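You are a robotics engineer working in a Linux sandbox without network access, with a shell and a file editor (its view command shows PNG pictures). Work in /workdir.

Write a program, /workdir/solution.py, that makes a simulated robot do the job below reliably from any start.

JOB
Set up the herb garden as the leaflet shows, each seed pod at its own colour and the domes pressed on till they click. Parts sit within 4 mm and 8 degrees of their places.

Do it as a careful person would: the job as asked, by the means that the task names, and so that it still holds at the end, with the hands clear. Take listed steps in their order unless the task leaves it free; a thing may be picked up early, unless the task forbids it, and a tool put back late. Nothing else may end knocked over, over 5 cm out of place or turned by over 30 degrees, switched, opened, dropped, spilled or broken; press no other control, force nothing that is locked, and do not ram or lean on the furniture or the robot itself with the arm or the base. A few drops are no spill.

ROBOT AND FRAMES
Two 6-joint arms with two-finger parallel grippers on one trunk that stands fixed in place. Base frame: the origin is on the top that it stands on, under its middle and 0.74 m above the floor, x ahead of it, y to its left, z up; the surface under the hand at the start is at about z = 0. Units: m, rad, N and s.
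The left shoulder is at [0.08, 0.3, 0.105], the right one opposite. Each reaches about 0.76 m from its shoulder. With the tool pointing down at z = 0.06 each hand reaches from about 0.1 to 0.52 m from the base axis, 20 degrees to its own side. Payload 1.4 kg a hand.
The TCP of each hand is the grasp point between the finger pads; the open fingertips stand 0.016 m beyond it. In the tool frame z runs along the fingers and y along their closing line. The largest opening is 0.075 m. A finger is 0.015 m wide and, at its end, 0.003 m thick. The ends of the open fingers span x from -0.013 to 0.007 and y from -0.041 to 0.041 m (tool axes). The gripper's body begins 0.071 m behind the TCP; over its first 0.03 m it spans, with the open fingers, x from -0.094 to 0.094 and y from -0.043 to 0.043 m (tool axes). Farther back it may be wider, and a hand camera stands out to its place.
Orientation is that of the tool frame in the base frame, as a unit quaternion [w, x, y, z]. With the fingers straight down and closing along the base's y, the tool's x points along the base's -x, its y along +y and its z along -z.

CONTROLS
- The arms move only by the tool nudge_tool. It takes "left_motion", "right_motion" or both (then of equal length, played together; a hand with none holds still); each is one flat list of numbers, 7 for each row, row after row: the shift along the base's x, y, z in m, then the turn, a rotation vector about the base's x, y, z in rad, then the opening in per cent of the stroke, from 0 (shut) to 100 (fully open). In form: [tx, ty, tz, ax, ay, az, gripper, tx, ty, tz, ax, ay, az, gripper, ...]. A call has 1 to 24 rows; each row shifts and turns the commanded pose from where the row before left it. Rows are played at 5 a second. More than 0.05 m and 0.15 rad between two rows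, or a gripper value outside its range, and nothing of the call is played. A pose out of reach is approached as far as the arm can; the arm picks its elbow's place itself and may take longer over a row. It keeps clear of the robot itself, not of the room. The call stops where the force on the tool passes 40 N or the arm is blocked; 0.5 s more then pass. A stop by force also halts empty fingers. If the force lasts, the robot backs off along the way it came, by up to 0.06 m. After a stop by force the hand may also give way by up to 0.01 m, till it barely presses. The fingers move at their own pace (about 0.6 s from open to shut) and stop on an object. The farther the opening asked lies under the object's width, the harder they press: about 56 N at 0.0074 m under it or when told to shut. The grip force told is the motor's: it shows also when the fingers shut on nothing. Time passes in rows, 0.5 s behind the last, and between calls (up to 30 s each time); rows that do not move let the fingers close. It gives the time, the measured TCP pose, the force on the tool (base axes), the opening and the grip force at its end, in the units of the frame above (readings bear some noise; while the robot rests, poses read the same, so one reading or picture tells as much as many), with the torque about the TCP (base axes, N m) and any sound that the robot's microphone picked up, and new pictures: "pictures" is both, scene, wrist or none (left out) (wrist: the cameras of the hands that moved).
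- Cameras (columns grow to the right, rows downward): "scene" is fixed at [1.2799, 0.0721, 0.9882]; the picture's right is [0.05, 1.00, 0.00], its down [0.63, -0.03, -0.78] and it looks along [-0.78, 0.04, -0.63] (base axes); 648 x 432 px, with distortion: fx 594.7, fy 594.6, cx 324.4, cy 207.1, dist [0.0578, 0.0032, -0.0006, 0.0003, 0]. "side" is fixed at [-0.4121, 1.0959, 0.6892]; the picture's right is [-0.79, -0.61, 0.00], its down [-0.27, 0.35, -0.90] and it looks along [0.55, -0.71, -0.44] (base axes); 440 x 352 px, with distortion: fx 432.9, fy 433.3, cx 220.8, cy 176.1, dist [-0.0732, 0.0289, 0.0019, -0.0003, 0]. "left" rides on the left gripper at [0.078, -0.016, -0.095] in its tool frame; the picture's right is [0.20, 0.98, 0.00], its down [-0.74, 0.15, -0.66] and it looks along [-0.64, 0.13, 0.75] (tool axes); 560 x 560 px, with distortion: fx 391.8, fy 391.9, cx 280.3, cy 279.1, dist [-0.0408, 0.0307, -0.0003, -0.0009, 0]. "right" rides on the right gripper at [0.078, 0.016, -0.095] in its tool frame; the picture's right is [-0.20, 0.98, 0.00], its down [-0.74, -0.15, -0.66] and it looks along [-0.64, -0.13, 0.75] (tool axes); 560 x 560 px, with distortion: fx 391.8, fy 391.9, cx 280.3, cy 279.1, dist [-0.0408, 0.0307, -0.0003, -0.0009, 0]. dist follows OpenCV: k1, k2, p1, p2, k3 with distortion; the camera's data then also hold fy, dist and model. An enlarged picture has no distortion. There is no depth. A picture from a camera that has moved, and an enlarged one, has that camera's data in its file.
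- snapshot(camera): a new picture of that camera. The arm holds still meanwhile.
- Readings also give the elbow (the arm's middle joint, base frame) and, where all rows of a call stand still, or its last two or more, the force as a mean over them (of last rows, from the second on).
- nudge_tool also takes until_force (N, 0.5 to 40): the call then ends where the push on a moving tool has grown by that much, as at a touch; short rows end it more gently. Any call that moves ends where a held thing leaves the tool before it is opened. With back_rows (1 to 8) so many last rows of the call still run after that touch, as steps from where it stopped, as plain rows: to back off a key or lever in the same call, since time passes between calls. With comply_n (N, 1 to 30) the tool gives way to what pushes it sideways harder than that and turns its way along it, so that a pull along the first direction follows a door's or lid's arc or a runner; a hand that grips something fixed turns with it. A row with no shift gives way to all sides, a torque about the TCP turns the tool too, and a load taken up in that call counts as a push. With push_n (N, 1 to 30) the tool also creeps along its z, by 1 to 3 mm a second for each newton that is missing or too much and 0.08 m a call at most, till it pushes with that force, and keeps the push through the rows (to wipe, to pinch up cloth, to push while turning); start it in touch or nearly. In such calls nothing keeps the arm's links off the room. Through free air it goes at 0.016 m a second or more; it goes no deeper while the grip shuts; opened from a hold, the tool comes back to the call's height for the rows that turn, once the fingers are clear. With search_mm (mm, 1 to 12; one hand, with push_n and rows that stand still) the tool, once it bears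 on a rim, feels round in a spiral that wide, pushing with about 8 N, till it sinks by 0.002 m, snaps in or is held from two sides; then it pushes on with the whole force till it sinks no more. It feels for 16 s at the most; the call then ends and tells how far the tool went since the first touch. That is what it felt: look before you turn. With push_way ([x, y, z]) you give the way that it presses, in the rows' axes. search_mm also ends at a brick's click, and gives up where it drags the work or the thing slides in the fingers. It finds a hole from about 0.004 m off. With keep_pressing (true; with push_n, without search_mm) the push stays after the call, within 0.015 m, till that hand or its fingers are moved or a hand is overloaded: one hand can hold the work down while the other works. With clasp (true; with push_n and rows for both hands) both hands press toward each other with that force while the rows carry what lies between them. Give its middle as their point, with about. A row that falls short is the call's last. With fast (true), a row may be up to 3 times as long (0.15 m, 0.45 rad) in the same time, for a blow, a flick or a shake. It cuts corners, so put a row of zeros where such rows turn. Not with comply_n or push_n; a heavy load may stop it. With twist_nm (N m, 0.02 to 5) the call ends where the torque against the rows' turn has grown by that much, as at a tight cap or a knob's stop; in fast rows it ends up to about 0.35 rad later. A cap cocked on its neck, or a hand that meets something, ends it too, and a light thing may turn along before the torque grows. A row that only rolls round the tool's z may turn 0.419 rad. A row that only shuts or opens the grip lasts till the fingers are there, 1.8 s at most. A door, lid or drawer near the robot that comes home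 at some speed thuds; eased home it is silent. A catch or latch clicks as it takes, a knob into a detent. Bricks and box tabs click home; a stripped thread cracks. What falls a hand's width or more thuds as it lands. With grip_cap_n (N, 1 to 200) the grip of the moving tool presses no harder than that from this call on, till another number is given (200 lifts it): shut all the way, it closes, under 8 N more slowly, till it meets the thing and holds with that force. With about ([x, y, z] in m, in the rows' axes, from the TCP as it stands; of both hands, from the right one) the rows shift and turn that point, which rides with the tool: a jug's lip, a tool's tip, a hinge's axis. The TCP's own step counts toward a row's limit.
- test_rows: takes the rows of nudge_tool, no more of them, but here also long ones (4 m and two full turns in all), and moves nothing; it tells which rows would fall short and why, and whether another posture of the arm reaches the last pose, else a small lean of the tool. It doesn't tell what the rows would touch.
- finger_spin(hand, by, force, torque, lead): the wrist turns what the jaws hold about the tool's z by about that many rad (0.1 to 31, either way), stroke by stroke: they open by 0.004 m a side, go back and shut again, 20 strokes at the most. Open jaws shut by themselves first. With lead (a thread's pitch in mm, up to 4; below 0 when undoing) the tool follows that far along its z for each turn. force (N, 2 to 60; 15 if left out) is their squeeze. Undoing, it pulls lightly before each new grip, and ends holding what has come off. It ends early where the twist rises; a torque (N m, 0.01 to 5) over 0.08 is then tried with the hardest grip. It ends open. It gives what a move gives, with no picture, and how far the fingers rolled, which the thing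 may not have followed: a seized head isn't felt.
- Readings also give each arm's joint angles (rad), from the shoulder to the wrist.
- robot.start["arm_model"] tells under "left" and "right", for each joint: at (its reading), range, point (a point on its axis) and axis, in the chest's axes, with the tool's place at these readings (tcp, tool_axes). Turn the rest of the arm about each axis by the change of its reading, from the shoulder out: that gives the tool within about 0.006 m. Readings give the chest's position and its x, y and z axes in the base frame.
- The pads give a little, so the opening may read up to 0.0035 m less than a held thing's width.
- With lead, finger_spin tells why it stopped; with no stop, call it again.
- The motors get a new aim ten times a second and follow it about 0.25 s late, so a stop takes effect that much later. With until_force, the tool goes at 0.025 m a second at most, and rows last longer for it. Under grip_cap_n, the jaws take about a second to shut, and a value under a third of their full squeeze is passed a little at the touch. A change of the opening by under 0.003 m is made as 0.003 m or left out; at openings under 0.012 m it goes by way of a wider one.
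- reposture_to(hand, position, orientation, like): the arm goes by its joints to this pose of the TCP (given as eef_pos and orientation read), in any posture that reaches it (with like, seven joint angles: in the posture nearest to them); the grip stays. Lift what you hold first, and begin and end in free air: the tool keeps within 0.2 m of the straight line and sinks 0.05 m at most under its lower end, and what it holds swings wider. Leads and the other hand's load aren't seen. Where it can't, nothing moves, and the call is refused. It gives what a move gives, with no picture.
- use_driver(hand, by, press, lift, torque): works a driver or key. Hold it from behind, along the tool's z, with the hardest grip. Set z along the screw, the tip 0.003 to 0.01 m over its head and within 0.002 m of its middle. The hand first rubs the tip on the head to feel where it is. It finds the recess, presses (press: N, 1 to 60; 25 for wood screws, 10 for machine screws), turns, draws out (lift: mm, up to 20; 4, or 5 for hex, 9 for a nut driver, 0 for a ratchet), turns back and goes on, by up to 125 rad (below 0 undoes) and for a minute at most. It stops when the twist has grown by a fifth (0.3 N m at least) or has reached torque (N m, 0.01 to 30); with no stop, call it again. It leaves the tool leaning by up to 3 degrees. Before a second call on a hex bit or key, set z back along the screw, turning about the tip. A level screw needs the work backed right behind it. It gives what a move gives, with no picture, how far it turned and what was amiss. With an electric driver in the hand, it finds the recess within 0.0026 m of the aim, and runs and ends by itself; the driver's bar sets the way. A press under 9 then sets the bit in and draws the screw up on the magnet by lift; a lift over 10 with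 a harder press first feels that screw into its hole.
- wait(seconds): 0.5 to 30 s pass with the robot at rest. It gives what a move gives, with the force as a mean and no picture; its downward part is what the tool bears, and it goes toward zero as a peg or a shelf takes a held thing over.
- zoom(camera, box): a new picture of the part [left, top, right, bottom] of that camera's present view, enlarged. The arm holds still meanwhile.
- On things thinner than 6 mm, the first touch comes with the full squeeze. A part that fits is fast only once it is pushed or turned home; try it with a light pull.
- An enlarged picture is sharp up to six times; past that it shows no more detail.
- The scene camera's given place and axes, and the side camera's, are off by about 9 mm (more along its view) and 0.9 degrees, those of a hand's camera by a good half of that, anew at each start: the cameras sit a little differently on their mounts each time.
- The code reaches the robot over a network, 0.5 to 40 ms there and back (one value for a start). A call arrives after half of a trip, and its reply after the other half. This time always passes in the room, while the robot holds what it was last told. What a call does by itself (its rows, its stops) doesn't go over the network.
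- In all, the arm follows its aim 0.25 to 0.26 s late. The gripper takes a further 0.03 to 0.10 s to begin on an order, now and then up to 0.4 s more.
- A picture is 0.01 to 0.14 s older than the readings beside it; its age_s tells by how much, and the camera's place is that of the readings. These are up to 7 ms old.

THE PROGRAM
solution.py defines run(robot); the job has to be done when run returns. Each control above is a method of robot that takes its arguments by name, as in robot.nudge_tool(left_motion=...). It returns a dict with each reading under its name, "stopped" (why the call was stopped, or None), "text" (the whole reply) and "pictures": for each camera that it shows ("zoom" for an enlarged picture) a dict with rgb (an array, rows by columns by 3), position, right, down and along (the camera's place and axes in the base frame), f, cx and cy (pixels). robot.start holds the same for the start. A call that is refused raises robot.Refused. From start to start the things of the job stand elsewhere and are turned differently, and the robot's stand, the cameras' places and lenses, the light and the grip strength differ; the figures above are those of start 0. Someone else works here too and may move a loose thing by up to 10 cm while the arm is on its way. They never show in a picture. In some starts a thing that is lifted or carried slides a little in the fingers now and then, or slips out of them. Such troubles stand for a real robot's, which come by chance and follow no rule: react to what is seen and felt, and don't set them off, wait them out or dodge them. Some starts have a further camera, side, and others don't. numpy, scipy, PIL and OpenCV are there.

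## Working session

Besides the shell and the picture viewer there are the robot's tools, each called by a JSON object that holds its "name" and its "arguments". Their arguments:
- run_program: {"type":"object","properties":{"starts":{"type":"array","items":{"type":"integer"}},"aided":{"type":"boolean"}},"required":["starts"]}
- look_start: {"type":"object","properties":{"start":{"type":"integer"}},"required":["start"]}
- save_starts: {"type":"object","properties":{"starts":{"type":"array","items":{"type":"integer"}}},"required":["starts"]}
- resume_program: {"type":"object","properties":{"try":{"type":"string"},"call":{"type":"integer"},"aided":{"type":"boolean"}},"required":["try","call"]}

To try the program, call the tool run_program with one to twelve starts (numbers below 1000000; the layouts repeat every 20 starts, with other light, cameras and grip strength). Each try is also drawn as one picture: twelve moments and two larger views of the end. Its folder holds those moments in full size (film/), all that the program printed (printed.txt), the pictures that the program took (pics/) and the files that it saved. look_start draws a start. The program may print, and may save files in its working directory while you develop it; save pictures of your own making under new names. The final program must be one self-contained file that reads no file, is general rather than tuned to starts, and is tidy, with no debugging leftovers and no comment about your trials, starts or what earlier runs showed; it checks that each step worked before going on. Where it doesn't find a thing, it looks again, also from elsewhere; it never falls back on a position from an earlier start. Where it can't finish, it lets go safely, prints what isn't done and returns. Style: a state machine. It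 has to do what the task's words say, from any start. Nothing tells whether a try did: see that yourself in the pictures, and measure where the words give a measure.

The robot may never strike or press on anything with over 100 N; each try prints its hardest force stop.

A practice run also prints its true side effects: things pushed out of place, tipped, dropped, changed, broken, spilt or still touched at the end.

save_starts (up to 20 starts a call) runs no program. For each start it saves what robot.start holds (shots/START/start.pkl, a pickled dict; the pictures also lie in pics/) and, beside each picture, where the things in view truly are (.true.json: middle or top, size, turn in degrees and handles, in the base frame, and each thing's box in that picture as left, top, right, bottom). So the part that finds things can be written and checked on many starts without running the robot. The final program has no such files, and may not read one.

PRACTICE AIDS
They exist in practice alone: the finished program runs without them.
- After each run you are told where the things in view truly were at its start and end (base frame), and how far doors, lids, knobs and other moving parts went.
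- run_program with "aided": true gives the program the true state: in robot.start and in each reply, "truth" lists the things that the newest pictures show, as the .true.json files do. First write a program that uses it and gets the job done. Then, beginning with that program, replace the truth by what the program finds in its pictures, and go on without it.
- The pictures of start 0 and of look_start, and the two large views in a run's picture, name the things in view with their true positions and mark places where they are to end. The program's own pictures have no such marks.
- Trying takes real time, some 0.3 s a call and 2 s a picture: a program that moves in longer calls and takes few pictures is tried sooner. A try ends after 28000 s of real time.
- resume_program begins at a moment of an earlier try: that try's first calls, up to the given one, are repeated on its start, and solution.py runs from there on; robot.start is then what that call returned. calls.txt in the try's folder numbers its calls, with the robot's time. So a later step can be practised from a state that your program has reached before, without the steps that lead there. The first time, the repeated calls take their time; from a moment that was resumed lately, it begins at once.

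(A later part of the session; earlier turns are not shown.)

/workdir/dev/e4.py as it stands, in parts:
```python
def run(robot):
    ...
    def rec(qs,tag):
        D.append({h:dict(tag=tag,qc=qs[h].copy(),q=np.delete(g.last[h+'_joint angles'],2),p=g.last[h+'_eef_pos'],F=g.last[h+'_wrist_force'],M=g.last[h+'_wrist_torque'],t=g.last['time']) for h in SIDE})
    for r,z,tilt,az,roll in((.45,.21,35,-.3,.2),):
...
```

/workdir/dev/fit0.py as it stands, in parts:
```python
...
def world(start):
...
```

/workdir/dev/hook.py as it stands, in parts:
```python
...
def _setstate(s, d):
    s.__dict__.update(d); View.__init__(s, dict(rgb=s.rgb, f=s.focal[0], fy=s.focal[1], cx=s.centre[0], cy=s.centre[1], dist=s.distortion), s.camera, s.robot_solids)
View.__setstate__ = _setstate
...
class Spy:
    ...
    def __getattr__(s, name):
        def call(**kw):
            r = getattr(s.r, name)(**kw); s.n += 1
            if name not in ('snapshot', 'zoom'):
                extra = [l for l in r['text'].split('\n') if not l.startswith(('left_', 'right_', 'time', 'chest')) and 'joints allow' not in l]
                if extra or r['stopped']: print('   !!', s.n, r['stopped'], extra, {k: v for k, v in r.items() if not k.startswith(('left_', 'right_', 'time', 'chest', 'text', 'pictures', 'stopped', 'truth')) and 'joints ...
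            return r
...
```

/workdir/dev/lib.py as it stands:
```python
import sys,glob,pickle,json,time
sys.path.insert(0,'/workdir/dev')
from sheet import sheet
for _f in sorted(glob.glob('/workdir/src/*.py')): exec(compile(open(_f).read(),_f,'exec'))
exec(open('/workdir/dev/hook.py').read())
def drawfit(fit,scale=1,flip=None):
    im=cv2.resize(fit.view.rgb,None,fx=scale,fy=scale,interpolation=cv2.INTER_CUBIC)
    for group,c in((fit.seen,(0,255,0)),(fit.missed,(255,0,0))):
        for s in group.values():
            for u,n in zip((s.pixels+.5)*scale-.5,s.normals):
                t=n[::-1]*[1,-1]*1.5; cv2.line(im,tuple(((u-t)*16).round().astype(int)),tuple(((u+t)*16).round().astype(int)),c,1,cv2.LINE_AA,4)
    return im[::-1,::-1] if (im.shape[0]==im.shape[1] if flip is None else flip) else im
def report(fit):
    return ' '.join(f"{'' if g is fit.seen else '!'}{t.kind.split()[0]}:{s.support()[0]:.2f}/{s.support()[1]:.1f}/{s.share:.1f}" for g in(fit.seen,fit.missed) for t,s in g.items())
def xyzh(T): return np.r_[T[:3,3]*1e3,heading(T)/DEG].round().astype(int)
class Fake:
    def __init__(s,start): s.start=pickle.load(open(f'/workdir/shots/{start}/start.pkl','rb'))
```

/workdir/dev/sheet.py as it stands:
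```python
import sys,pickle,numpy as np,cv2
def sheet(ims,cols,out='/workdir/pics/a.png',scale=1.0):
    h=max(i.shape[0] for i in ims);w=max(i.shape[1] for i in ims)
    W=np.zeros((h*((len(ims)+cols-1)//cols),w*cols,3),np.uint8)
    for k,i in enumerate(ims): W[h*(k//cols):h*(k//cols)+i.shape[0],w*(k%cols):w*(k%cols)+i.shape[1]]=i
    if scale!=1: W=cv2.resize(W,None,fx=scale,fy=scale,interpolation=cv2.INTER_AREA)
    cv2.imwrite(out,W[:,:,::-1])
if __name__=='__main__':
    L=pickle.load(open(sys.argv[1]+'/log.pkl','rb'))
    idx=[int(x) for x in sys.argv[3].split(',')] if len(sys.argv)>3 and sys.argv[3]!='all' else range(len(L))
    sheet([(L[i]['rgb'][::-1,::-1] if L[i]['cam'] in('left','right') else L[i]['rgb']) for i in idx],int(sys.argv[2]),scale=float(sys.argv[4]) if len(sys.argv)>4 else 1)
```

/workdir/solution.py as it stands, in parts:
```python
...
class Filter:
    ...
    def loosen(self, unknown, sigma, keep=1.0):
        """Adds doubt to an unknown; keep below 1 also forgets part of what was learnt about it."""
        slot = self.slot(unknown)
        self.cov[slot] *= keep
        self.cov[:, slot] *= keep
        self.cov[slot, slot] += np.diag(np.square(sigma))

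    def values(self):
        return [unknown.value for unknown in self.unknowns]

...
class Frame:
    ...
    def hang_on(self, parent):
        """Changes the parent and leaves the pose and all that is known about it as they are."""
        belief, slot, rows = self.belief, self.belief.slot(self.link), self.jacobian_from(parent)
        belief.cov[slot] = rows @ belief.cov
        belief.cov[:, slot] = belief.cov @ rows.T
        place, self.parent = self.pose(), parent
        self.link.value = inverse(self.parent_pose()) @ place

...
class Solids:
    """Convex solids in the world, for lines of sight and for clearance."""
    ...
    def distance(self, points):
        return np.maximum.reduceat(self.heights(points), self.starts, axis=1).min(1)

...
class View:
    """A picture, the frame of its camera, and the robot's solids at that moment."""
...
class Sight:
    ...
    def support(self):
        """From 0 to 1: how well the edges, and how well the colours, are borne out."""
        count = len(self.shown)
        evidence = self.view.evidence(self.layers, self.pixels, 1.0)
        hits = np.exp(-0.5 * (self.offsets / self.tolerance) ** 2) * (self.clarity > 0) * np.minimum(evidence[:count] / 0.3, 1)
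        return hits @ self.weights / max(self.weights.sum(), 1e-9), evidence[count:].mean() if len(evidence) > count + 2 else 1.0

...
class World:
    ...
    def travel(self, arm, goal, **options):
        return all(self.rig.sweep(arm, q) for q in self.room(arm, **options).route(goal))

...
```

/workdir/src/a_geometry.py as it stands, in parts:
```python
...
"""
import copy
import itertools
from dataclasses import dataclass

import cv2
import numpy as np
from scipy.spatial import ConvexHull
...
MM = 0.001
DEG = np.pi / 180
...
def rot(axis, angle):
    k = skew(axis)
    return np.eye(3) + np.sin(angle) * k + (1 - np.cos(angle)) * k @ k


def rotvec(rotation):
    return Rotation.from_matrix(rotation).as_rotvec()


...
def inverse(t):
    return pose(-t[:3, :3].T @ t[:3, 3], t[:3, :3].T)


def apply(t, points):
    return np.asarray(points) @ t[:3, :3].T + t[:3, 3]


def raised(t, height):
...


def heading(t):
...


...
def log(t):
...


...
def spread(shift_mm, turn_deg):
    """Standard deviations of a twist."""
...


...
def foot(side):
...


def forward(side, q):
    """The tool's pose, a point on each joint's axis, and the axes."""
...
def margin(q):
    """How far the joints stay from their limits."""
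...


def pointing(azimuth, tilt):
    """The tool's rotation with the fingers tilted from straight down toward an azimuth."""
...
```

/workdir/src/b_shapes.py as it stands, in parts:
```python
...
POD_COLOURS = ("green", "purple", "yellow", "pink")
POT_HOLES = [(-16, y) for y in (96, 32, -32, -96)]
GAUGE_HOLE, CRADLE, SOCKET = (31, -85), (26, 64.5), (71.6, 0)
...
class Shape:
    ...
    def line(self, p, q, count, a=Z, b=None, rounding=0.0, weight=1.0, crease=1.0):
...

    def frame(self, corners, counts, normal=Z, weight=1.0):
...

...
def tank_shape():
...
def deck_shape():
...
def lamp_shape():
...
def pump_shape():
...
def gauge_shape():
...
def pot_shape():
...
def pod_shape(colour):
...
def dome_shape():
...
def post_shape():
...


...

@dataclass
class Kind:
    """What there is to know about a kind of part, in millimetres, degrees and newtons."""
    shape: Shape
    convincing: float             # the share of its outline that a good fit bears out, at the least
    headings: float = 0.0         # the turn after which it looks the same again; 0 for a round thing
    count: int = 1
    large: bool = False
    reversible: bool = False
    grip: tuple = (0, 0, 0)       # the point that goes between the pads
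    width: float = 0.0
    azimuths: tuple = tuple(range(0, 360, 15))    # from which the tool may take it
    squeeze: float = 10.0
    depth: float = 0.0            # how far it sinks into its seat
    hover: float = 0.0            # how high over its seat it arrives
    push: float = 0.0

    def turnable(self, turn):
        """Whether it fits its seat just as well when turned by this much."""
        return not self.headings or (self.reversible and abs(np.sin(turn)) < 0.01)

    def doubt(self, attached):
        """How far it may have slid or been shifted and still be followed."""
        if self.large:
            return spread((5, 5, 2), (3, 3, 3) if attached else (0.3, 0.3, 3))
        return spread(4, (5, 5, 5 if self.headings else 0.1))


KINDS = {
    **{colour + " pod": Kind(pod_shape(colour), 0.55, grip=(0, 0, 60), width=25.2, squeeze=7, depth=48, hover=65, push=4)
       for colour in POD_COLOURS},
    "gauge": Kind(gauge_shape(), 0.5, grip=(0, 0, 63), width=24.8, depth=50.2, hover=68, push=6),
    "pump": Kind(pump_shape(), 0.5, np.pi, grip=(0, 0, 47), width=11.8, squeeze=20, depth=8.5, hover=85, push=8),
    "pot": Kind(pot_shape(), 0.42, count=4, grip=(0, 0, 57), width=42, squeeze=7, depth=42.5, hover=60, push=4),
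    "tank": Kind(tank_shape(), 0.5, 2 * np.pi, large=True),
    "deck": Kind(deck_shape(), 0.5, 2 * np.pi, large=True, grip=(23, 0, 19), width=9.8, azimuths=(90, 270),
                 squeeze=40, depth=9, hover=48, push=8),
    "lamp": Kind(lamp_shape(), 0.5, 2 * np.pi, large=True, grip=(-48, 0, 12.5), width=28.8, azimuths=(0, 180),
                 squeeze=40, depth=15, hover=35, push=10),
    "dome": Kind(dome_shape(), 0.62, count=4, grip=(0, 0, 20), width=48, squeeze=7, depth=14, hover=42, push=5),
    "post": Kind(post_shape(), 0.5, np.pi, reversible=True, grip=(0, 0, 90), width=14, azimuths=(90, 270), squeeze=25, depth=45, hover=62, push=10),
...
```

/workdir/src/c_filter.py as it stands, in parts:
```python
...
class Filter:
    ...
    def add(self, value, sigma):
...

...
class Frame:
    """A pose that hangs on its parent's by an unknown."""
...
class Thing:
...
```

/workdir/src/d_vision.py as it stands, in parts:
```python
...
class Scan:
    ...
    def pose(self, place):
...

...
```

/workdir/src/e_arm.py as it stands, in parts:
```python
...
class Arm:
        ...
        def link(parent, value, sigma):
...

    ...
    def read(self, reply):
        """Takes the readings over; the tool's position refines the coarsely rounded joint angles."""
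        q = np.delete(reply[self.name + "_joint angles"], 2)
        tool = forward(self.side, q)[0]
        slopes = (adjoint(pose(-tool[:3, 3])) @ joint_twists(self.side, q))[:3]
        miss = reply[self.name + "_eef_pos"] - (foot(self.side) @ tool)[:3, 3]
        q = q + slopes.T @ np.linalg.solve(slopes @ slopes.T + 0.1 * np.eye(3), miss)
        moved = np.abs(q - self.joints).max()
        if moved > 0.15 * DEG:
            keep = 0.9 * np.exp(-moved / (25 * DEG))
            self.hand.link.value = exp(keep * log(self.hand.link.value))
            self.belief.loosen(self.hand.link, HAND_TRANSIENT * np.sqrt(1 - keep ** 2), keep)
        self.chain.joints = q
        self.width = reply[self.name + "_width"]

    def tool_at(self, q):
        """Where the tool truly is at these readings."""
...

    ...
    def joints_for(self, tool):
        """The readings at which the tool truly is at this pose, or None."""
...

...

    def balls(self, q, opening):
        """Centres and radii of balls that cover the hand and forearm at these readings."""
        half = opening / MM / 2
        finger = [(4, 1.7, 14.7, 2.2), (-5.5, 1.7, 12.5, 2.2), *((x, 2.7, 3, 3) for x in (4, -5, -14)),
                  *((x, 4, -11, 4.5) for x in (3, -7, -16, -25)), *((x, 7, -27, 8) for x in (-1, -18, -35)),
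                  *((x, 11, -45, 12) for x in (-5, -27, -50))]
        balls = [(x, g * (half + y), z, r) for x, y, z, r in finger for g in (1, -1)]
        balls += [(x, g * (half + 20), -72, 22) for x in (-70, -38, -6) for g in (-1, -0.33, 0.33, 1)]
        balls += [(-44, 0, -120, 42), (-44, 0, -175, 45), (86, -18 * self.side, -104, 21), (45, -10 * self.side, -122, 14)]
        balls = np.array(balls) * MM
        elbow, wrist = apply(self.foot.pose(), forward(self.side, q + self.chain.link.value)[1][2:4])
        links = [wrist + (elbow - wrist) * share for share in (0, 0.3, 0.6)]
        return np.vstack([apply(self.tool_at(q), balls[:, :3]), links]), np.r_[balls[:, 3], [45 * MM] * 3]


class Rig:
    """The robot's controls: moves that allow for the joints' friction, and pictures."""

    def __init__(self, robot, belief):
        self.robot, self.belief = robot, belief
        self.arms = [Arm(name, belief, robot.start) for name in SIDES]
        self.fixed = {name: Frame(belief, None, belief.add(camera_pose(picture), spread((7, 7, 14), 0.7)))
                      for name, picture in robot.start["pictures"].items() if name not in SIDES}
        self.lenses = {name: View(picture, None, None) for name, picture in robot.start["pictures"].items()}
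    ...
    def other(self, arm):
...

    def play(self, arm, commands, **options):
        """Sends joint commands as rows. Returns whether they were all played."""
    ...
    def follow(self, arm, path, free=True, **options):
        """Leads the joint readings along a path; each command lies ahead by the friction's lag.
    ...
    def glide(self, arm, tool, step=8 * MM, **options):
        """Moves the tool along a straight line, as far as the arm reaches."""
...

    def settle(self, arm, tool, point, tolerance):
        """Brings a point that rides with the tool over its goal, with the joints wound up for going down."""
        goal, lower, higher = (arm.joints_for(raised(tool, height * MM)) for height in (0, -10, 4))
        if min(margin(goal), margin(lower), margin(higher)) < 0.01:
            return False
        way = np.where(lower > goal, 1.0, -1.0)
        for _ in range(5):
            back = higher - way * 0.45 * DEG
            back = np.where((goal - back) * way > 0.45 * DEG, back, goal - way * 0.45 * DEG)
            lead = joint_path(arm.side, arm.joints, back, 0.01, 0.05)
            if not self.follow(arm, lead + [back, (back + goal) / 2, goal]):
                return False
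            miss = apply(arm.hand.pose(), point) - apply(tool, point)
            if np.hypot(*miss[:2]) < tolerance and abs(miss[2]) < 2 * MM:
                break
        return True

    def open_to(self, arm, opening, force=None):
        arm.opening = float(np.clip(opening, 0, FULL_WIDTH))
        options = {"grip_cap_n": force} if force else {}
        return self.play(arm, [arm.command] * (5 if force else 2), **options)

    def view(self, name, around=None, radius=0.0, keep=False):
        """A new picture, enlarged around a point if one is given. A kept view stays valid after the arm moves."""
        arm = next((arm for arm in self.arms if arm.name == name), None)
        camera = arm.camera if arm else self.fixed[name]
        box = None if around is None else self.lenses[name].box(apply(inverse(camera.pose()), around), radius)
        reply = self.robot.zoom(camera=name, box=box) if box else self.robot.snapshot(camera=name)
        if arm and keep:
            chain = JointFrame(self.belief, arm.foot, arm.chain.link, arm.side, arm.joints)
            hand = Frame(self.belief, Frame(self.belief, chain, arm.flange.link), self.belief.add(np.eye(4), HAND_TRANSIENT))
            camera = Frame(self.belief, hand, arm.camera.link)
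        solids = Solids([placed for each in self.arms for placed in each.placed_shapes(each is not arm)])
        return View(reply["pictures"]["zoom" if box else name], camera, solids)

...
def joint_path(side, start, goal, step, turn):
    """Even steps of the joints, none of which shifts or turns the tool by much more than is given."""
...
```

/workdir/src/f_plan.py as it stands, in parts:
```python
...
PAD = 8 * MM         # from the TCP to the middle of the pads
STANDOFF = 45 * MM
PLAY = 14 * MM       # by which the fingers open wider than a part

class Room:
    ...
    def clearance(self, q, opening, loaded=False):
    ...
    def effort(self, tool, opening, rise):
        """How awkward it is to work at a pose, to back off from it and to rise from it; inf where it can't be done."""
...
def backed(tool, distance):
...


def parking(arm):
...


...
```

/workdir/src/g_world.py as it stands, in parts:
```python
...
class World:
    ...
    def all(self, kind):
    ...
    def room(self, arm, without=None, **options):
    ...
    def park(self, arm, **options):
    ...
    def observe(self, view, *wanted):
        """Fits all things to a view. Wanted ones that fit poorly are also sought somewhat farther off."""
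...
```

```bash
cd /workdir && cat > dev/t.py <<'E'
exec(open('/workdir/dev/lib.py').read())
import fit0
P=lambda *a: pose(np.array(a)*MM)
def built(st,upto):
    w=World(Fake(st)); cols=iter(['purple','pink','green','yellow'])
    for a in w.rig.arms: a.chain.joints=parking(a)
    for n,T in fit0.world(st):
        if n=='tray': continue
        if n=='pod': n=next(cols)+' pod'
        w.things.append(Thing(n,KINDS[n].shape,Frame(w.belief,None,w.belief.add(T,spread(1,1)))))
    tank=w.all('tank')[0].frame.pose();  deck=tank@P(0,0,67)
    steps=[('pump',0,tank@P(*CRADLE,3.5)),('deck',0,deck),('gauge',0,deck@P(*GAUGE_HOLE,-45.2))]
    pots=[deck@P(*h,-37.5) for h in POT_HOLES]
    steps+=[('pot',i,p) for i,p in enumerate(pots)]+[(c+' pod',0,p@P(0,0,2)) for c,p in zip(POD_COLOURS,pots)]+[('dome',i,p@P(0,0,44)) for i,p in enumerate(pots)]
    steps+=[('post',0,tank@P(*SOCKET,60)),('lamp',0,tank@P(*SOCKET,190))]
    for k,i,g in steps:
        th=w.all(k)[i]
        if k==upto: return w,th,g
        th.frame.link.value=g
if __name__=='__main__':
  for st in (0,17,11):
    w,th,g=built(st,'post'); T0=th.frame.pose(); print(st,xyzh(g))
    for a,az,wd in ((w.rig.arms[1],0,24),(w.rig.arms[1],90,14),(w.rig.arms[0],270,14),(w.rig.arms[0],0,24)):
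      r=w.room(a,th,floor=0.016)
      for h in (62,75,90,105,125):
        res=[]
        for tilt in range(30,91,5):
          G=backed(pose(np.array([0,0,h])*MM,pointing(az*DEG,tilt*DEG)),PAD)
          qs=[a.joints_for(x) for T,rise in((T0,.02),(g,.055)) for x in(T@G,raised(T@G,rise),backed(T@G,.035))]
          m=min(map(margin,qs))
          if m>0: res.append(f"t{tilt}:{m*100:.0f}/{min(r.clearance(q,wd*MM+PLAY) for q in qs)*1e3:.0f}")
        if res: print('  ',a.name,az,h,*res)
E
python dev/t.py
```

```text
0 [378 149  60  -2]
   right 0 62 t60:17/7 t65:38/-6 t70:36/-15 t75:28/-25 t80:20/-36 t85:14/-47
   right 0 75 t60:1/10 t65:29/7 t70:39/-5 t75:30/-16 t80:22/-23 t85:16/-34 t90:0/-44
   right 0 90 t65:16/8 t70:39/5 t75:32/-3 t80:25/-12 t85:18/-19 t90:13/-29
   right 0 105 t70:30/5 t75:32/1 t80:25/-6 t85:19/-10 t90:15/-17
   right 0 125 t70:10/21 t75:32/9 t80:25/-2 t85:19/-10 t90:16/-18
   right 90 62 t45:13/7 t50:10/7 t55:5/8
   right 90 75 t45:8/20 t50:5/20
   left 270 62 t65:15/-6 t70:7/-18
   left 270 75 t65:10/7 t70:2/-5
   left 270 90 t65:4/22
   left 0 62 t75:2/-25 t80:26/-36 t85:16/-47 t90:8/-57
   left 0 75 t80:24/-23 t85:20/-34 t90:11/-44
   left 0 90 t80:19/-12 t85:25/-19 t90:15/-29
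   left 0 105 t80:12/-6 t85:30/-10 t90:20/-17
   left 0 125 t85:27/-10 t90:26/-18
17 [419 164  60   2]
   right 0 62 t65:29/-6 t70:36/-15 t75:28/-25 t80:20/-36 t85:14/-47
   right 0 75 t65:19/7 t70:40/-5 t75:30/-16 t80:22/-23 t85:16/-34 t90:0/-44
   right 0 90 t65:2/8 t70:34/5 t75:34/-3 t80:26/-12 t85:18/-19 t90:13/-29
   right 0 105 t70:23/5 t75:38/1 t80:29/-6 t85:21/-10 t90:15/-17
   right 0 125 t70:0/21 t75:35/9 t80:34/-2 t85:26/-10 t90:19/-18
   right 90 62 t55:5/8
   left 270 62 t65:18/-6 t70:12/-18 t75:0/-25
   left 270 75 t65:13/7 t70:7/-5
   left 270 90 t65:7/22 t70:1/10
   left 270 105 t65:1/35
   left 0 62 t75:2/-25 t80:27/-36 t85:25/-47 t90:17/-57
   left 0 75 t80:24/-23 t85:28/-34 t90:20/-44
   left 0 90 t80:19/-12 t85:32/-19 t90:24/-29
   left 0 105 t80:12/-6 t85:33/-10 t90:27/-17
   left 0 125 t85:27/-10 t90:32/-18
11 [404 155  60  -7]
   right 0 62 t70:17/-15 t75:28/-25 t80:20/-36 t85:14/-47
   right 0 75 t70:3/-5 t75:29/-16 t80:21/-23 t85:15/-34 t90:0/-44
   right 0 90 t75:23/-3 t80:21/-12 t85:15/-19 t90:12/-29
   right 0 105 t75:9/1 t80:21/-6 t85:15/-10 t90:12/-17
   right 0 125 t80:21/-2 t85:15/-10 t90:12/-18
   right 90 62 t45:1/7 t50:10/7 t55:5/8
   right 90 75 t50:5/20
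   left 0 62 t75:2/-25 t80:25/-36 t85:16/-47 t90:9/-57
   left 0 75 t80:24/-23 t85:20/-34 t90:12/-44
   left 0 90 t80:19/-12 t85:25/-19 t90:16/-29
   left 0 105 t80:12/-6 t85:30/-10 t90:20/-17
   left 0 125 t85:27/-10 t90:27/-18
```

```bash
cd /workdir && python - <<'E'
def sub(f,a,b,n=1):
    s=open(f).read(); assert a in s,(f,a); open(f,'w').write(s.replace(a,b,n))
f='src/b_shapes.py'
s=open(f).read()
s=s[:s.index('@dataclass\nclass Kind')]+'''@dataclass
class Grip:
    point: tuple                                  # of the part, between the pads
    width: float
    azimuths: tuple = tuple(range(0, 360, 15))    # in the part's frame, toward which the fingers may tilt


@dataclass
class Kind:
    """What there is to know about a kind of part, in millimetres, degrees and newtons."""
    shape: Shape
    convincing: float         # the share of its outline that a good fit bears out, at the least
    grips: tuple = ()
    squeeze: float = 0.0
    depth: float = 0.0        # how far it sinks into its seat
    hover: float = 0.0        # how high over its seat it arrives
    push: float = 0.0
    headings: float = 0.0     # the turn after which it looks the same again; 0 for a round thing
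    reversible: bool = False
    count: int = 1
    large: bool = False
    flat: bool = False        # whether it waits on a flat top rather than in a hole

    def turnable(self, turn):
        """Whether it fits its seat just as well when turned by this much."""
        return not self.headings or turn == 0 or (self.reversible and abs(np.sin(turn)) < 0.01)

    def doubt(self, attached):
        """How far it may have slid or been shifted and still be followed."""
        if self.large:
            return spread((5, 5, 2), (3, 3, 3) if attached else (0.3, 0.3, 3))
        return spread(4, (5, 5, 5 if self.headings else 0.1))


KINDS = {
    **{colour + " pod": Kind(pod_shape(colour), 0.55, (Grip((0, 0, 66), 25.2),), squeeze=7, depth=48, hover=65, push=4)
       for colour in POD_COLOURS},
    "gauge": Kind(gauge_shape(), 0.5, (Grip((0, 0, 65), 24.8),), squeeze=10, depth=50.2, hover=68, push=6),
    "pump": Kind(pump_shape(), 0.5, (Grip((0, 0, 47), 11.8),), squeeze=20, depth=8.5, hover=85, push=8,
                 headings=np.pi, flat=True),
    "pot": Kind(pot_shape(), 0.42, (Grip((0, 0, 57), 42),), squeeze=7, depth=42.5, hover=60, push=4, count=4),
    "tank": Kind(tank_shape(), 0.5, headings=2 * np.pi, large=True),
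    "deck": Kind(deck_shape(), 0.5, (Grip((23, 0, 19), 9.8, (90, 270)),), squeeze=40, depth=9, hover=48, push=8,
                 headings=2 * np.pi, large=True, flat=True),
    "lamp": Kind(lamp_shape(), 0.5, (Grip((-45, 0, 13), 28.8, (0, 180)),), squeeze=40, depth=15, hover=35, push=10,
                 headings=2 * np.pi, large=True, flat=True),
    "dome": Kind(dome_shape(), 0.62, (Grip((0, 0, 20), 48),), squeeze=7, depth=14, hover=42, push=5, count=4, flat=True),
    "post": Kind(post_shape(), 0.5, tuple(Grip((0, 0, height), width, azimuths) for height in (66, 85)
                                          for width, azimuths in ((24, (0, 180)), (14, (90, 270)))),
                 squeeze=25, depth=45, hover=58, push=10, headings=np.pi, reversible=True),
}


'''
open(f,'w').write(s)

f='src/e_arm.py'
s=open(f).read()
a=s.index('    def balls(self'); b=s.index('class Rig:')
s=s[:a]+'''    def balls(self, q, opening):
        """Centres and radii of balls that cover the hand and forearm at these readings."""
        centres, radii = hand_balls(self.side, round(opening, 3))
        elbow, wrist = apply(self.foot.pose(), forward(self.side, q + self.chain.link.value)[1][2:4])
        links = [wrist + (elbow - wrist) * share for share in (0, 0.3, 0.6)]
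        return np.vstack([apply(self.tool_at(q), centres), links]), np.r_[radii, [45 * MM] * 3]


@functools.lru_cache(maxsize=None)
def hand_balls(side, opening):
    half = opening / MM / 2
    finger = [(4, 1.7, 14.7, 2.2), (-5.5, 1.7, 12.5, 2.2), *((x, 2.7, 3, 3) for x in (4, -5, -14)),
              *((x, 4, -11, 4.5) for x in (3, -7, -16, -25)), *((x, 7, -27, 8) for x in (-1, -18, -35)),
              *((x, 11, -45, 12) for x in (-5, -27, -50))]
    balls = [(x, g * (half + y), z, r) for x, y, z, r in finger for g in (1, -1)]
    balls += [(x, g * (half + 20), -72, 22) for x in (-70, -38, -6) for g in (-1, -0.33, 0.33, 1)]
    balls += [(-44, 0, -120, 42), (-44, 0, -175, 45), (86, -18 * side, -104, 21), (45, -10 * side, -122, 14)]
    balls = np.array(balls) * MM
    return balls[:, :3], balls[:, 3]


'''+s[b:]
a=s.index('    def settle(self'); b=s.index('    def open_to(')
s=s[:a]+'''    def settle(self, arm, tool, onward, point, tolerance):
        """Brings a point that rides with the tool to its goal, with the joints wound up for going onward."""
        goal, ahead, behind = (arm.joints_for(pose(onward * length * MM) @ tool) for length in (0, 10, -3))
        if min(margin(goal), margin(ahead), margin(behind)) < 0.0:
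            return False
        way = np.where(ahead > goal, 1.0, -1.0)
        back = np.where((goal - behind) * way > 0.45 * DEG, behind, goal - way * 0.45 * DEG)
        for _ in range(4):
            lead = joint_path(arm.side, arm.joints, back, 0.008, 0.05)
            if not self.follow(arm, lead + [back, (back + goal) / 2, goal]):
                return False
            miss = apply(arm.hand.pose(), point) - apply(tool, point)
            if np.linalg.norm(np.cross(miss, onward)) < tolerance and abs(miss @ onward) < 2 * MM:
                break
        return True

    def press(self, arm, force, way, seconds, **options):
        """Pushes along a direction with a force; the commanded pose creeps along with the tool."""
        before = arm.joints
        played = self.play(arm, [arm.command] * int(5 * seconds), push_n=force, push_way=[float(v) for v in way], **options)
        if played:
            arm.command = arm.command + arm.joints - before
        return played

'''+s[b:]
open(f,'w').write(s)
sub('src/a_geometry.py','import copy\nimport itertools\nfrom dataclasses import dataclass\n','import copy\nimport functools\nimport itertools\nfrom dataclasses import dataclass\nfrom enum import Enum, auto\n')

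f='src/f_plan.py'
s=open(f).read()
s=s[:s.index('@dataclass\nclass Plan')]+'''@dataclass
class Plan:
    cost: float
    arm: Arm
    grip: Grip
    tool: np.ndarray    # the tool in the part's frame
    goal: np.ndarray    # where the part is to go


def plan_transfer(rooms, spec, start, goal, hover):
    """The easiest way for one of the arms to take a part at its start and bring it to its goal, or None."""
    best, itself = None, Solids([(np.eye(4), spec.shape)])
    for tilt, grip, room in itertools.product(np.arange(0, 76, 5) * DEG, spec.grips, rooms):
        base, opening = tilt / (20 * DEG), grip.width * MM + PLAY
        if best and best.cost < base + 1.5:
            break
        tools = [backed(pose(np.array(grip.point) * MM, pointing(azimuth * DEG, tilt)), PAD) for azimuth in grip.azimuths]
        centres, radii = hand_balls(room.arm.side, opening)
        takes = [room.effort(start @ tool, opening, LIFT) if (itself.distance(apply(tool, centres)) > radii).all() else np.inf
                 for tool in tools]
        if min(takes) == np.inf:
            continue
        puts = [room.effort(goal @ tool, opening, hover) for tool in tools]
        for i, j in itertools.product(range(len(tools)), repeat=2):
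            turn = (grip.azimuths[j] - grip.azimuths[i]) * DEG
            cost = base + takes[i] + puts[j]
            if cost < (best.cost if best else np.inf) and spec.turnable(turn):
                best = Plan(cost, room.arm, grip, tools[i], goal @ pose(rotation=rot(Z, turn)))
    return best


'''
s=s.replace('STANDOFF = 45 * MM\n','STANDOFF = 40 * MM\nLIFT = 22 * MM\n')
open(f,'w').write(s)
E
cat > src/h_job.py <<'E'
# ----------------------------------------------------------------------------------------------
# The job.

class State(Enum):
    SURVEY = auto()
    CHOOSE = auto()
    FIND = auto()
    REACH = auto()
    GRASP = auto()
    CARRY = auto()
    ALIGN = auto()
    INSERT = auto()
    RELEASE = auto()
    CHECK = auto()
    PRESS = auto()
    FINISH = auto()
    DONE = auto()


@dataclass(eq=False)
class Step:
    """One part of the leaflet: it goes to a seat on the part of an earlier step."""
    kind: str
    base: "Step" = None
    seat: tuple = (0, 0, 0)
    part: Thing = None
    done: bool = False
    tries: int = 0

    def place(self):
        return self.base.part.frame.pose() @ pose(np.array(self.seat) * MM)


def leaflet():
    tank = Step("tank")
    deck = Step("deck", tank, (0, 0, 67))
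    pots = [Step("pot", deck, (*hole, -37.5)) for hole in POT_HOLES]
    post = Step("post", tank, (*SOCKET, 60))
    return [tank, Step("pump", tank, (*CRADLE, 3.5)), deck, Step("gauge", deck, (*GAUGE_HOLE, -45.2)), *pots,
            *(Step(colour + " pod", pot, (0, 0, 4)) for colour, pot in zip(POD_COLOURS, pots)),
            *(Step("dome", pot, (0, 0, 44)) for pot in pots), post, Step("lamp", post, (0, 0, 130))]


class Job:
    def __init__(self, robot):
        self.world = World(robot)
        self.rig, self.belief = self.world.rig, self.world.belief
        self.steps = leaflet()
        self.step = self.part = self.plan = self.goal = None

    def run(self, state=State.SURVEY):
        while state is not State.DONE:
            state = getattr(self, state.name.lower())()

    @property
    def arm(self):
        return self.plan.arm

    @property
    def spec(self):
        return KINDS[self.step.kind]

    def survey(self):
        self.world.survey()
        return State.CHOOSE

    def choose(self):
        self.step = step = next((step for step in self.steps if not step.done), None)
        if step is None or step.tries > 3:
            return State.FINISH
        step.tries += 1
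        loose = [thing for thing in self.world.all(step.kind) if all(thing is not other.part for other in self.steps)]
        if not loose:
            return State.FIND
        if step.base is None:
            step.part, step.done = loose[0], True
            return State.CHOOSE
        place = step.place()
        for self.part in sorted(loose, key=lambda thing: np.linalg.norm((thing.frame.pose() - place)[:3, 3])):
            start = self.part.frame.pose()
            rooms = [self.world.room(arm, self.part, floor=start[2, 3]) for arm in self.rig.arms]
            self.plan = plan_transfer(rooms, self.spec, start, place, self.spec.hover * MM)
            if self.plan:
                self.goal = inverse(step.base.part.frame.pose()) @ self.plan.goal
                return State.REACH
        return State.FINISH

    def find(self):
        return State.FINISH

    def look(self, *wanted):
        fit = self.world.observe(self.rig.view(self.arm.name), *wanted)
        return all(thing in fit.seen for thing in wanted)

    def servo(self, goal, onward, point, tolerance, *wanted):
        """Looks and corrects until a point of the tool is in line with its goal. Returns whether the things are seen."""
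        arm = self.arm
        for _ in range(3):
            if not self.look(*wanted):
                return False
            tool = goal()
            miss = apply(arm.hand.pose(), point) - apply(tool, point)
            askew = np.linalg.norm(rotvec((inverse(tool) @ arm.hand.pose())[:3, :3]))
            if np.linalg.norm(np.cross(miss, onward)) < tolerance and abs(miss @ onward) < 3 * MM and askew < 1.2 * DEG:
                break
            self.rig.settle(arm, tool, onward, point, 0.7 * tolerance)
        return True

    def grasping(self, distance):
        return backed(self.part.frame.pose() @ self.plan.tool, distance)

    def seating(self, height):
        """The tool's pose with the held part at a height over its goal."""
        return self.step.base.part.frame.pose() @ raised(self.goal, height) @ inverse(self.part.frame.link.value)

    def height(self):
        return (inverse(self.step.base.part.frame.pose() @ self.goal) @ self.part.frame.pose())[2, 3]

    def reach(self):
        arm = self.arm
        self.world.park(self.rig.other(arm))
        arm.opening = self.plan.grip.width * MM + PLAY
        self.world.travel(arm, arm.joints_for(self.grasping(STANDOFF)))
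        onward = self.grasping(0)[:3, 2]
        if not self.servo(lambda: self.grasping(STANDOFF), onward, PAD * Z, 2 * MM, self.part):
            return State.FINISH
        self.rig.glide(arm, self.grasping(0))
        self.servo(lambda: self.grasping(0), onward, PAD * Z, 1.5 * MM, self.part)
        return State.GRASP

    def grasp(self):
        arm, part, grip = self.arm, self.part, self.plan.grip
        part.frame.hang_on(arm.hand)
        self.rig.open_to(arm, 0, self.spec.squeeze)
        if abs(arm.width - grip.width * MM) > 5 * MM:
            return State.FINISH
        arm.held = part
        self.belief.loosen(part.frame.link, spread(1.0, (1.5, 1.5, 1.5 if self.spec.headings else 0)))
        self.look(part)
        self.rig.glide(arm, raised(arm.hand.pose(), LIFT))
        self.belief.loosen(part.frame.link, spread(0.5, (1.5, 1.5, 0.5 if self.spec.headings else 0)))
        if not self.look(part):
            return State.FINISH
        return State.CARRY

    def carry(self):
        self.world.travel(self.arm, self.arm.joints_for(self.seating(self.spec.hover * MM)))
        self.belief.loosen(self.part.frame.link, spread(0.3, (0.7, 0.7, 0.3 if self.spec.headings else 0)))
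        return State.ALIGN

    def align(self):
        arm, spec, part, base = self.arm, self.spec, self.part, self.step.base.part
        point = part.frame.link.value[:3, 3]
        self.servo(lambda: self.seating(spec.hover * MM), -Z, point, 2 * MM, part, base)
        self.rig.glide(arm, self.seating((spec.depth + 5) * MM))
        self.servo(lambda: self.seating((spec.depth + 5) * MM), -Z, point, 0.6 * MM, part, base)
        return State.INSERT

    def insert(self):
        arm, spec = self.arm, self.spec
        self.rig.glide(arm, self.seating(2 * MM), step=4 * MM, until_force=12)
        self.look(self.part)
        self.rig.press(arm, spec.push, -Z, 2)
        self.belief.loosen(self.part.frame.link, spread(0.7, (1, 1, 0.5 if spec.headings else 0)))
        self.look(self.part)
        return State.RELEASE

    def release(self):
        arm, part = self.arm, self.part
        part.frame.hang_on(self.step.base.part.frame)
        arm.held = None
        self.rig.open_to(arm, self.plan.grip.width * MM + PLAY)
        self.belief.loosen(part.frame.link, spread(1.0, (1.5, 1.5, 0.5 if self.spec.headings else 0)))
        self.rig.glide(arm, backed(arm.hand.pose(), STANDOFF))
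        return State.CHECK

    def check(self):
        self.look(self.part)
        self.step.part, self.step.done = self.part, True
        return State.CHOOSE

    def finish(self):
        for arm in self.rig.arms:
            self.world.park(arm)
        print("Not done:", [step.kind for step in self.steps if not step.done])
        return State.DONE


def run(robot):
    Job(robot).run()
E
cat > dev/log.py <<'E'
# ===== logging wrapper =====
import json
_cfg = CFG
def _hm(T): return np.r_[T[:3, 3] * 1e3, rotvec(T[:3, :3]) / DEG]
def _rep(fit, wanted=()):
    return ' '.join(f"{'' if g is fit.seen else '!'}{t.kind.split()[0]}:{s.support()[0]*100:.0f}/{s.share*10:.0f}" for g in (fit.seen, fit.missed) for t, s in g.items() if t in wanted or t.kind in ('tank', 'deck'))
def _draw(fit):
    im = fit.view.rgb.copy()
    for group, c in ((fit.seen, (0, 255, 0)), (fit.missed, (255, 0, 0))):
        for s in group.values():
            for u, n in zip(s.pixels, s.normals):
                t = n[::-1] * [1, -1] * 1.2; cv2.line(im, tuple(((u - t) * 16).round().astype(int)), tuple(((u + t) * 16).round().astype(int)), c, 1, cv2.LINE_AA, 4)
    return im[::-1, ::-1] if im.shape[0] == im.shape[1] else im
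_out = open('log.txt', 'w', buffering=1)
def P(*a): print(*a, file=_out)
_print = print
def print(*a, **k):
    if 'file' not in k: _print(*a, file=_out)
    _print(*a, **k)
class Spy2(Spy):
    def __getattr__(s, name):
        def call(**kw):
            try: r = getattr(s.r, name)(**kw)
            except s.Refused as e: P('   REFUSED', name, e); raise
            s.n += 1
            if r.get('truth'): s.__dict__['truth'] = r['truth']
            if name not in ('snapshot', 'zoom'):
                extra = [l for l in r['text'].split('\n') if l and not l.startswith(('left_', 'right_', 'time', 'chest')) and 'joints allow' not in l]
                opts = {k: v for k, v in kw.items() if not k.endswith('motion')}
                a = 'left' if 'left_motion' in kw else 'right'
                if extra or r['stopped'] or opts: P('   #%d' % s.n, opts, r['stopped'] or '', ' '.join(extra)[:300], 'F', np.array(r[a + '_wrist_force']), 'w %.1f g %.1f' % (r[a + '_width'] * 1e3, r[a + '_grip_force']), 'p', np.array(r[a + '_eef_pos']) * 1e3)
            return r
        return call
_observe = World.observe
def _obs(self, view, *wanted):
    fit = _observe(self, view, *wanted); j = _job[0]; n = self.rig.robot.n; msg = ''
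    try:
        if j.part and j.part in self.things and j.plan and j.step and j.step.base:
            hand = inverse(j.arm.hand.pose()) @ j.part.frame.pose() @ j.plan.tool
            seat = inverse(j.step.base.part.frame.pose() @ j.goal) @ j.part.frame.pose()
            msg = ' hand ' + str(_hm(hand)) + (' seat ' + str(_hm(seat)) if np.hypot(*seat[:2, 3]) < .03 else '')
    except Exception as e: msg = repr(e)
    P('  @%d' % n, _rep(fit, wanted), ' '.join(msg.split()))
    if _cfg.get('draw'): cv2.imwrite(f'o{n:04d}.jpg', _draw(fit)[:, :, ::-1])
    return fit
World.observe = _obs
_job = [None]
def run(robot):
    if _cfg.get('load'):
        job, state, n = pickle.load(open(_cfg['load'], 'rb')); job.rig.robot = Spy2(robot, n); state = State[state]
        for t in job.world.things: t.shape = KINDS[t.kind].shape
    else:
        job, state = Job(Spy2(robot)), State.SURVEY
    _job[0] = job; t0 = time.time(); count = 0
    if 'extra' in globals() and extra(job): return
    while state is not State.DONE:
        n = job.rig.robot.n
        P(f"{state.name} n={n} t={job.rig.reply['time']:.0f} {job.step.kind if job.step and state is not State.CHOOSE else ''}")
        if state.name in _cfg.get('save', ('CHOOSE',)):
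            lenses, job.rig.lenses = job.rig.lenses, {k: View(dict(rgb=np.zeros_like(v.rgb), f=v.focal[0], fy=v.focal[1], cx=v.centre[0], cy=v.centre[1], dist=v.distortion), None, None) for k, v in job.rig.lenses.items()}
            import gzip; pickle.dump((job, state.name, n), open(f'j{n:04d}_{state.name}.pkl', 'wb')); job.rig.lenses = lenses
        if _cfg.get('stop') and state is State.CHOOSE and sum(s.done for s in job.steps) >= _cfg['stop']: state = State.FINISH
        before = state; state = getattr(job, state.name.lower())()
        if before is State.SURVEY: P(' | '.join(f"{t.kind} {np.r_[t.frame.pose()[:3, 3] * 1e3, heading(t.frame.pose()) / DEG].round().astype(int)}" for t in job.world.things))
        if state is State.REACH:
            a, b = job.part.frame.pose() @ job.plan.tool, job.plan.goal @ job.plan.tool
            P(f"  plan {job.arm.name} cost {job.plan.cost:.1f} tilt {np.arccos(-a[2,2])/DEG:.0f} az {np.arctan2(-a[1,0],-a[0,0])/DEG:.0f}>{np.arctan2(-b[1,0],-b[0,0])/DEG:.0f} {job.plan.grip.point}")
    P('real', round(time.time() - t0))
E
cat > mk.sh <<'E'
#!/bin/bash
# usage: mk.sh 'dict(...)' [extra.py]
cd /workdir
{ cat src/*.py dev/hook.py; sed "s|^_cfg = CFG|_cfg = $1|" dev/log.py; [ -n "$2" ] && cat $2; } > solution.py
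python -c "import ast;ast.parse(open('solution.py').read())"
E
chmod +x mk.sh; sed -i "s/^View.__getstate__ = .*/View.__getstate__ = lambda s: {**s.__dict__, 'maps': {}, 'tones': None, 'covered': None, 'rgb': s.rgb if s.camera else s.rgb.shape}/; s/^    s.__dict__.update(d); View/    s.__dict__.update(d); s.rgb = np.zeros(s.rgb, np.uint8) if isinstance(s.rgb, tuple) else s.rgb; View/" dev/hook.py
python - <<'E'
s=open('/workdir/dev/log.py').read()
a=s.index("            lenses, job.rig.lenses"); b=s.index("        if _cfg.get('stop')")
s=s[:a]+"            pickle.dump((job, state.name, n), open(f'j{n:04d}_{state.name}.pkl', 'wb'))\n"+s[b:]
open('/workdir/dev/log.py','w').write(s)
E
./mk.sh "dict(draw=1,stop=5,save=('CHOOSE','INSERT'))"
```

```text
(no output)
```

{"name": "run_program", "arguments": {"starts": [1]}}

```text
start 1: the program ran to its end; ended at 295 s after 184 calls; force stops 0; side effects: none; picture: runs/011_start1/film.png
truly, at the start (base frame, m): herb garden tank middle [0.324, 0.176, 0.053], turned -89.0 degrees; water pump middle [0.463, -0.06, 0.043], turned -90.0 degrees; growing deck middle [0.318, 0.411, 0.03], turned 1.0 degrees; water gauge middle [0.463, -0.15, 0.039], turned -90.0 degrees; net pot middle [0.385, -0.042, 0.033], turned -90.0 degrees; basil seed pod middle [0.309, -0.166, 0.036], turned -90.0 degrees; net pot middle [0.385, -0.104, 0.033], turned -90.0 degrees; thyme seed pod middle [0.309, -0.042, 0.036], turned -90.0 degrees; net pot middle [0.385, -0.166, 0.033], turned -90.0 degrees; dill seed pod middle [0.309, -0.228, 0.036], turned -90.0 degrees; net pot middle [0.385, -0.228, 0.033], turned -90.0 degrees; chive seed pod middle [0.309, -0.104, 0.036], turned -90.0 degrees; lamp post middle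 [0.463, -0.228, 0.077], turned -90.0 degrees; grow lamp middle [0.316, 0.545, 0.033], turned -179.0 degrees; pod dome middle [0.235, -0.042, 0.037], turned -90.0 degrees; pod dome middle [0.235, -0.104, 0.037], turned -90.0 degrees
truly, at the end (base frame, m): herb garden tank middle [0.324, 0.176, 0.053], turned -89.0 degrees; water pump middle [0.337, 0.239, 0.036], turned -89.0 degrees; growing deck middle [0.311, 0.175, 0.08], turned -89.0 degrees; water gauge middle [0.344, 0.09, 0.057], turned -75.0 degrees; net pot middle [0.295, 0.271, 0.059], turned -76.0 degrees; basil seed pod middle [0.309, -0.166, 0.036], turned -90.0 degrees; net pot middle [0.385, -0.104, 0.033], turned -90.0 degrees; thyme seed pod middle [0.309, -0.042, 0.036], turned -90.0 degrees; net pot middle [0.385, -0.166, 0.033], turned -90.0 degrees; dill seed pod middle [0.309, -0.228, 0.036], turned -90.0 degrees; net pot middle [0.385, -0.228, 0.033], turned -90.0 degrees; chive seed pod middle [0.309, -0.104, 0.036], turned -90.0 degrees; lamp post middle [0.463, -0.228, 0.077], turned -90.0 degrees; grow lamp middle [0.316, 0.545, 0.033], turned -179.0 degrees; pod dome middle [0.235, -0.042, 0.037], turned -90.0 degrees; pod dome middle [0.235, -0.104, 0.037], turned -90.0 degrees
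Not done: ['pot', 'pot', 'pot', 'green pod', 'purple pod', 'yellow pod', 'pink pod', 'dome', 'dome', 'dome', 'dome', 'post', 'lamp']
```

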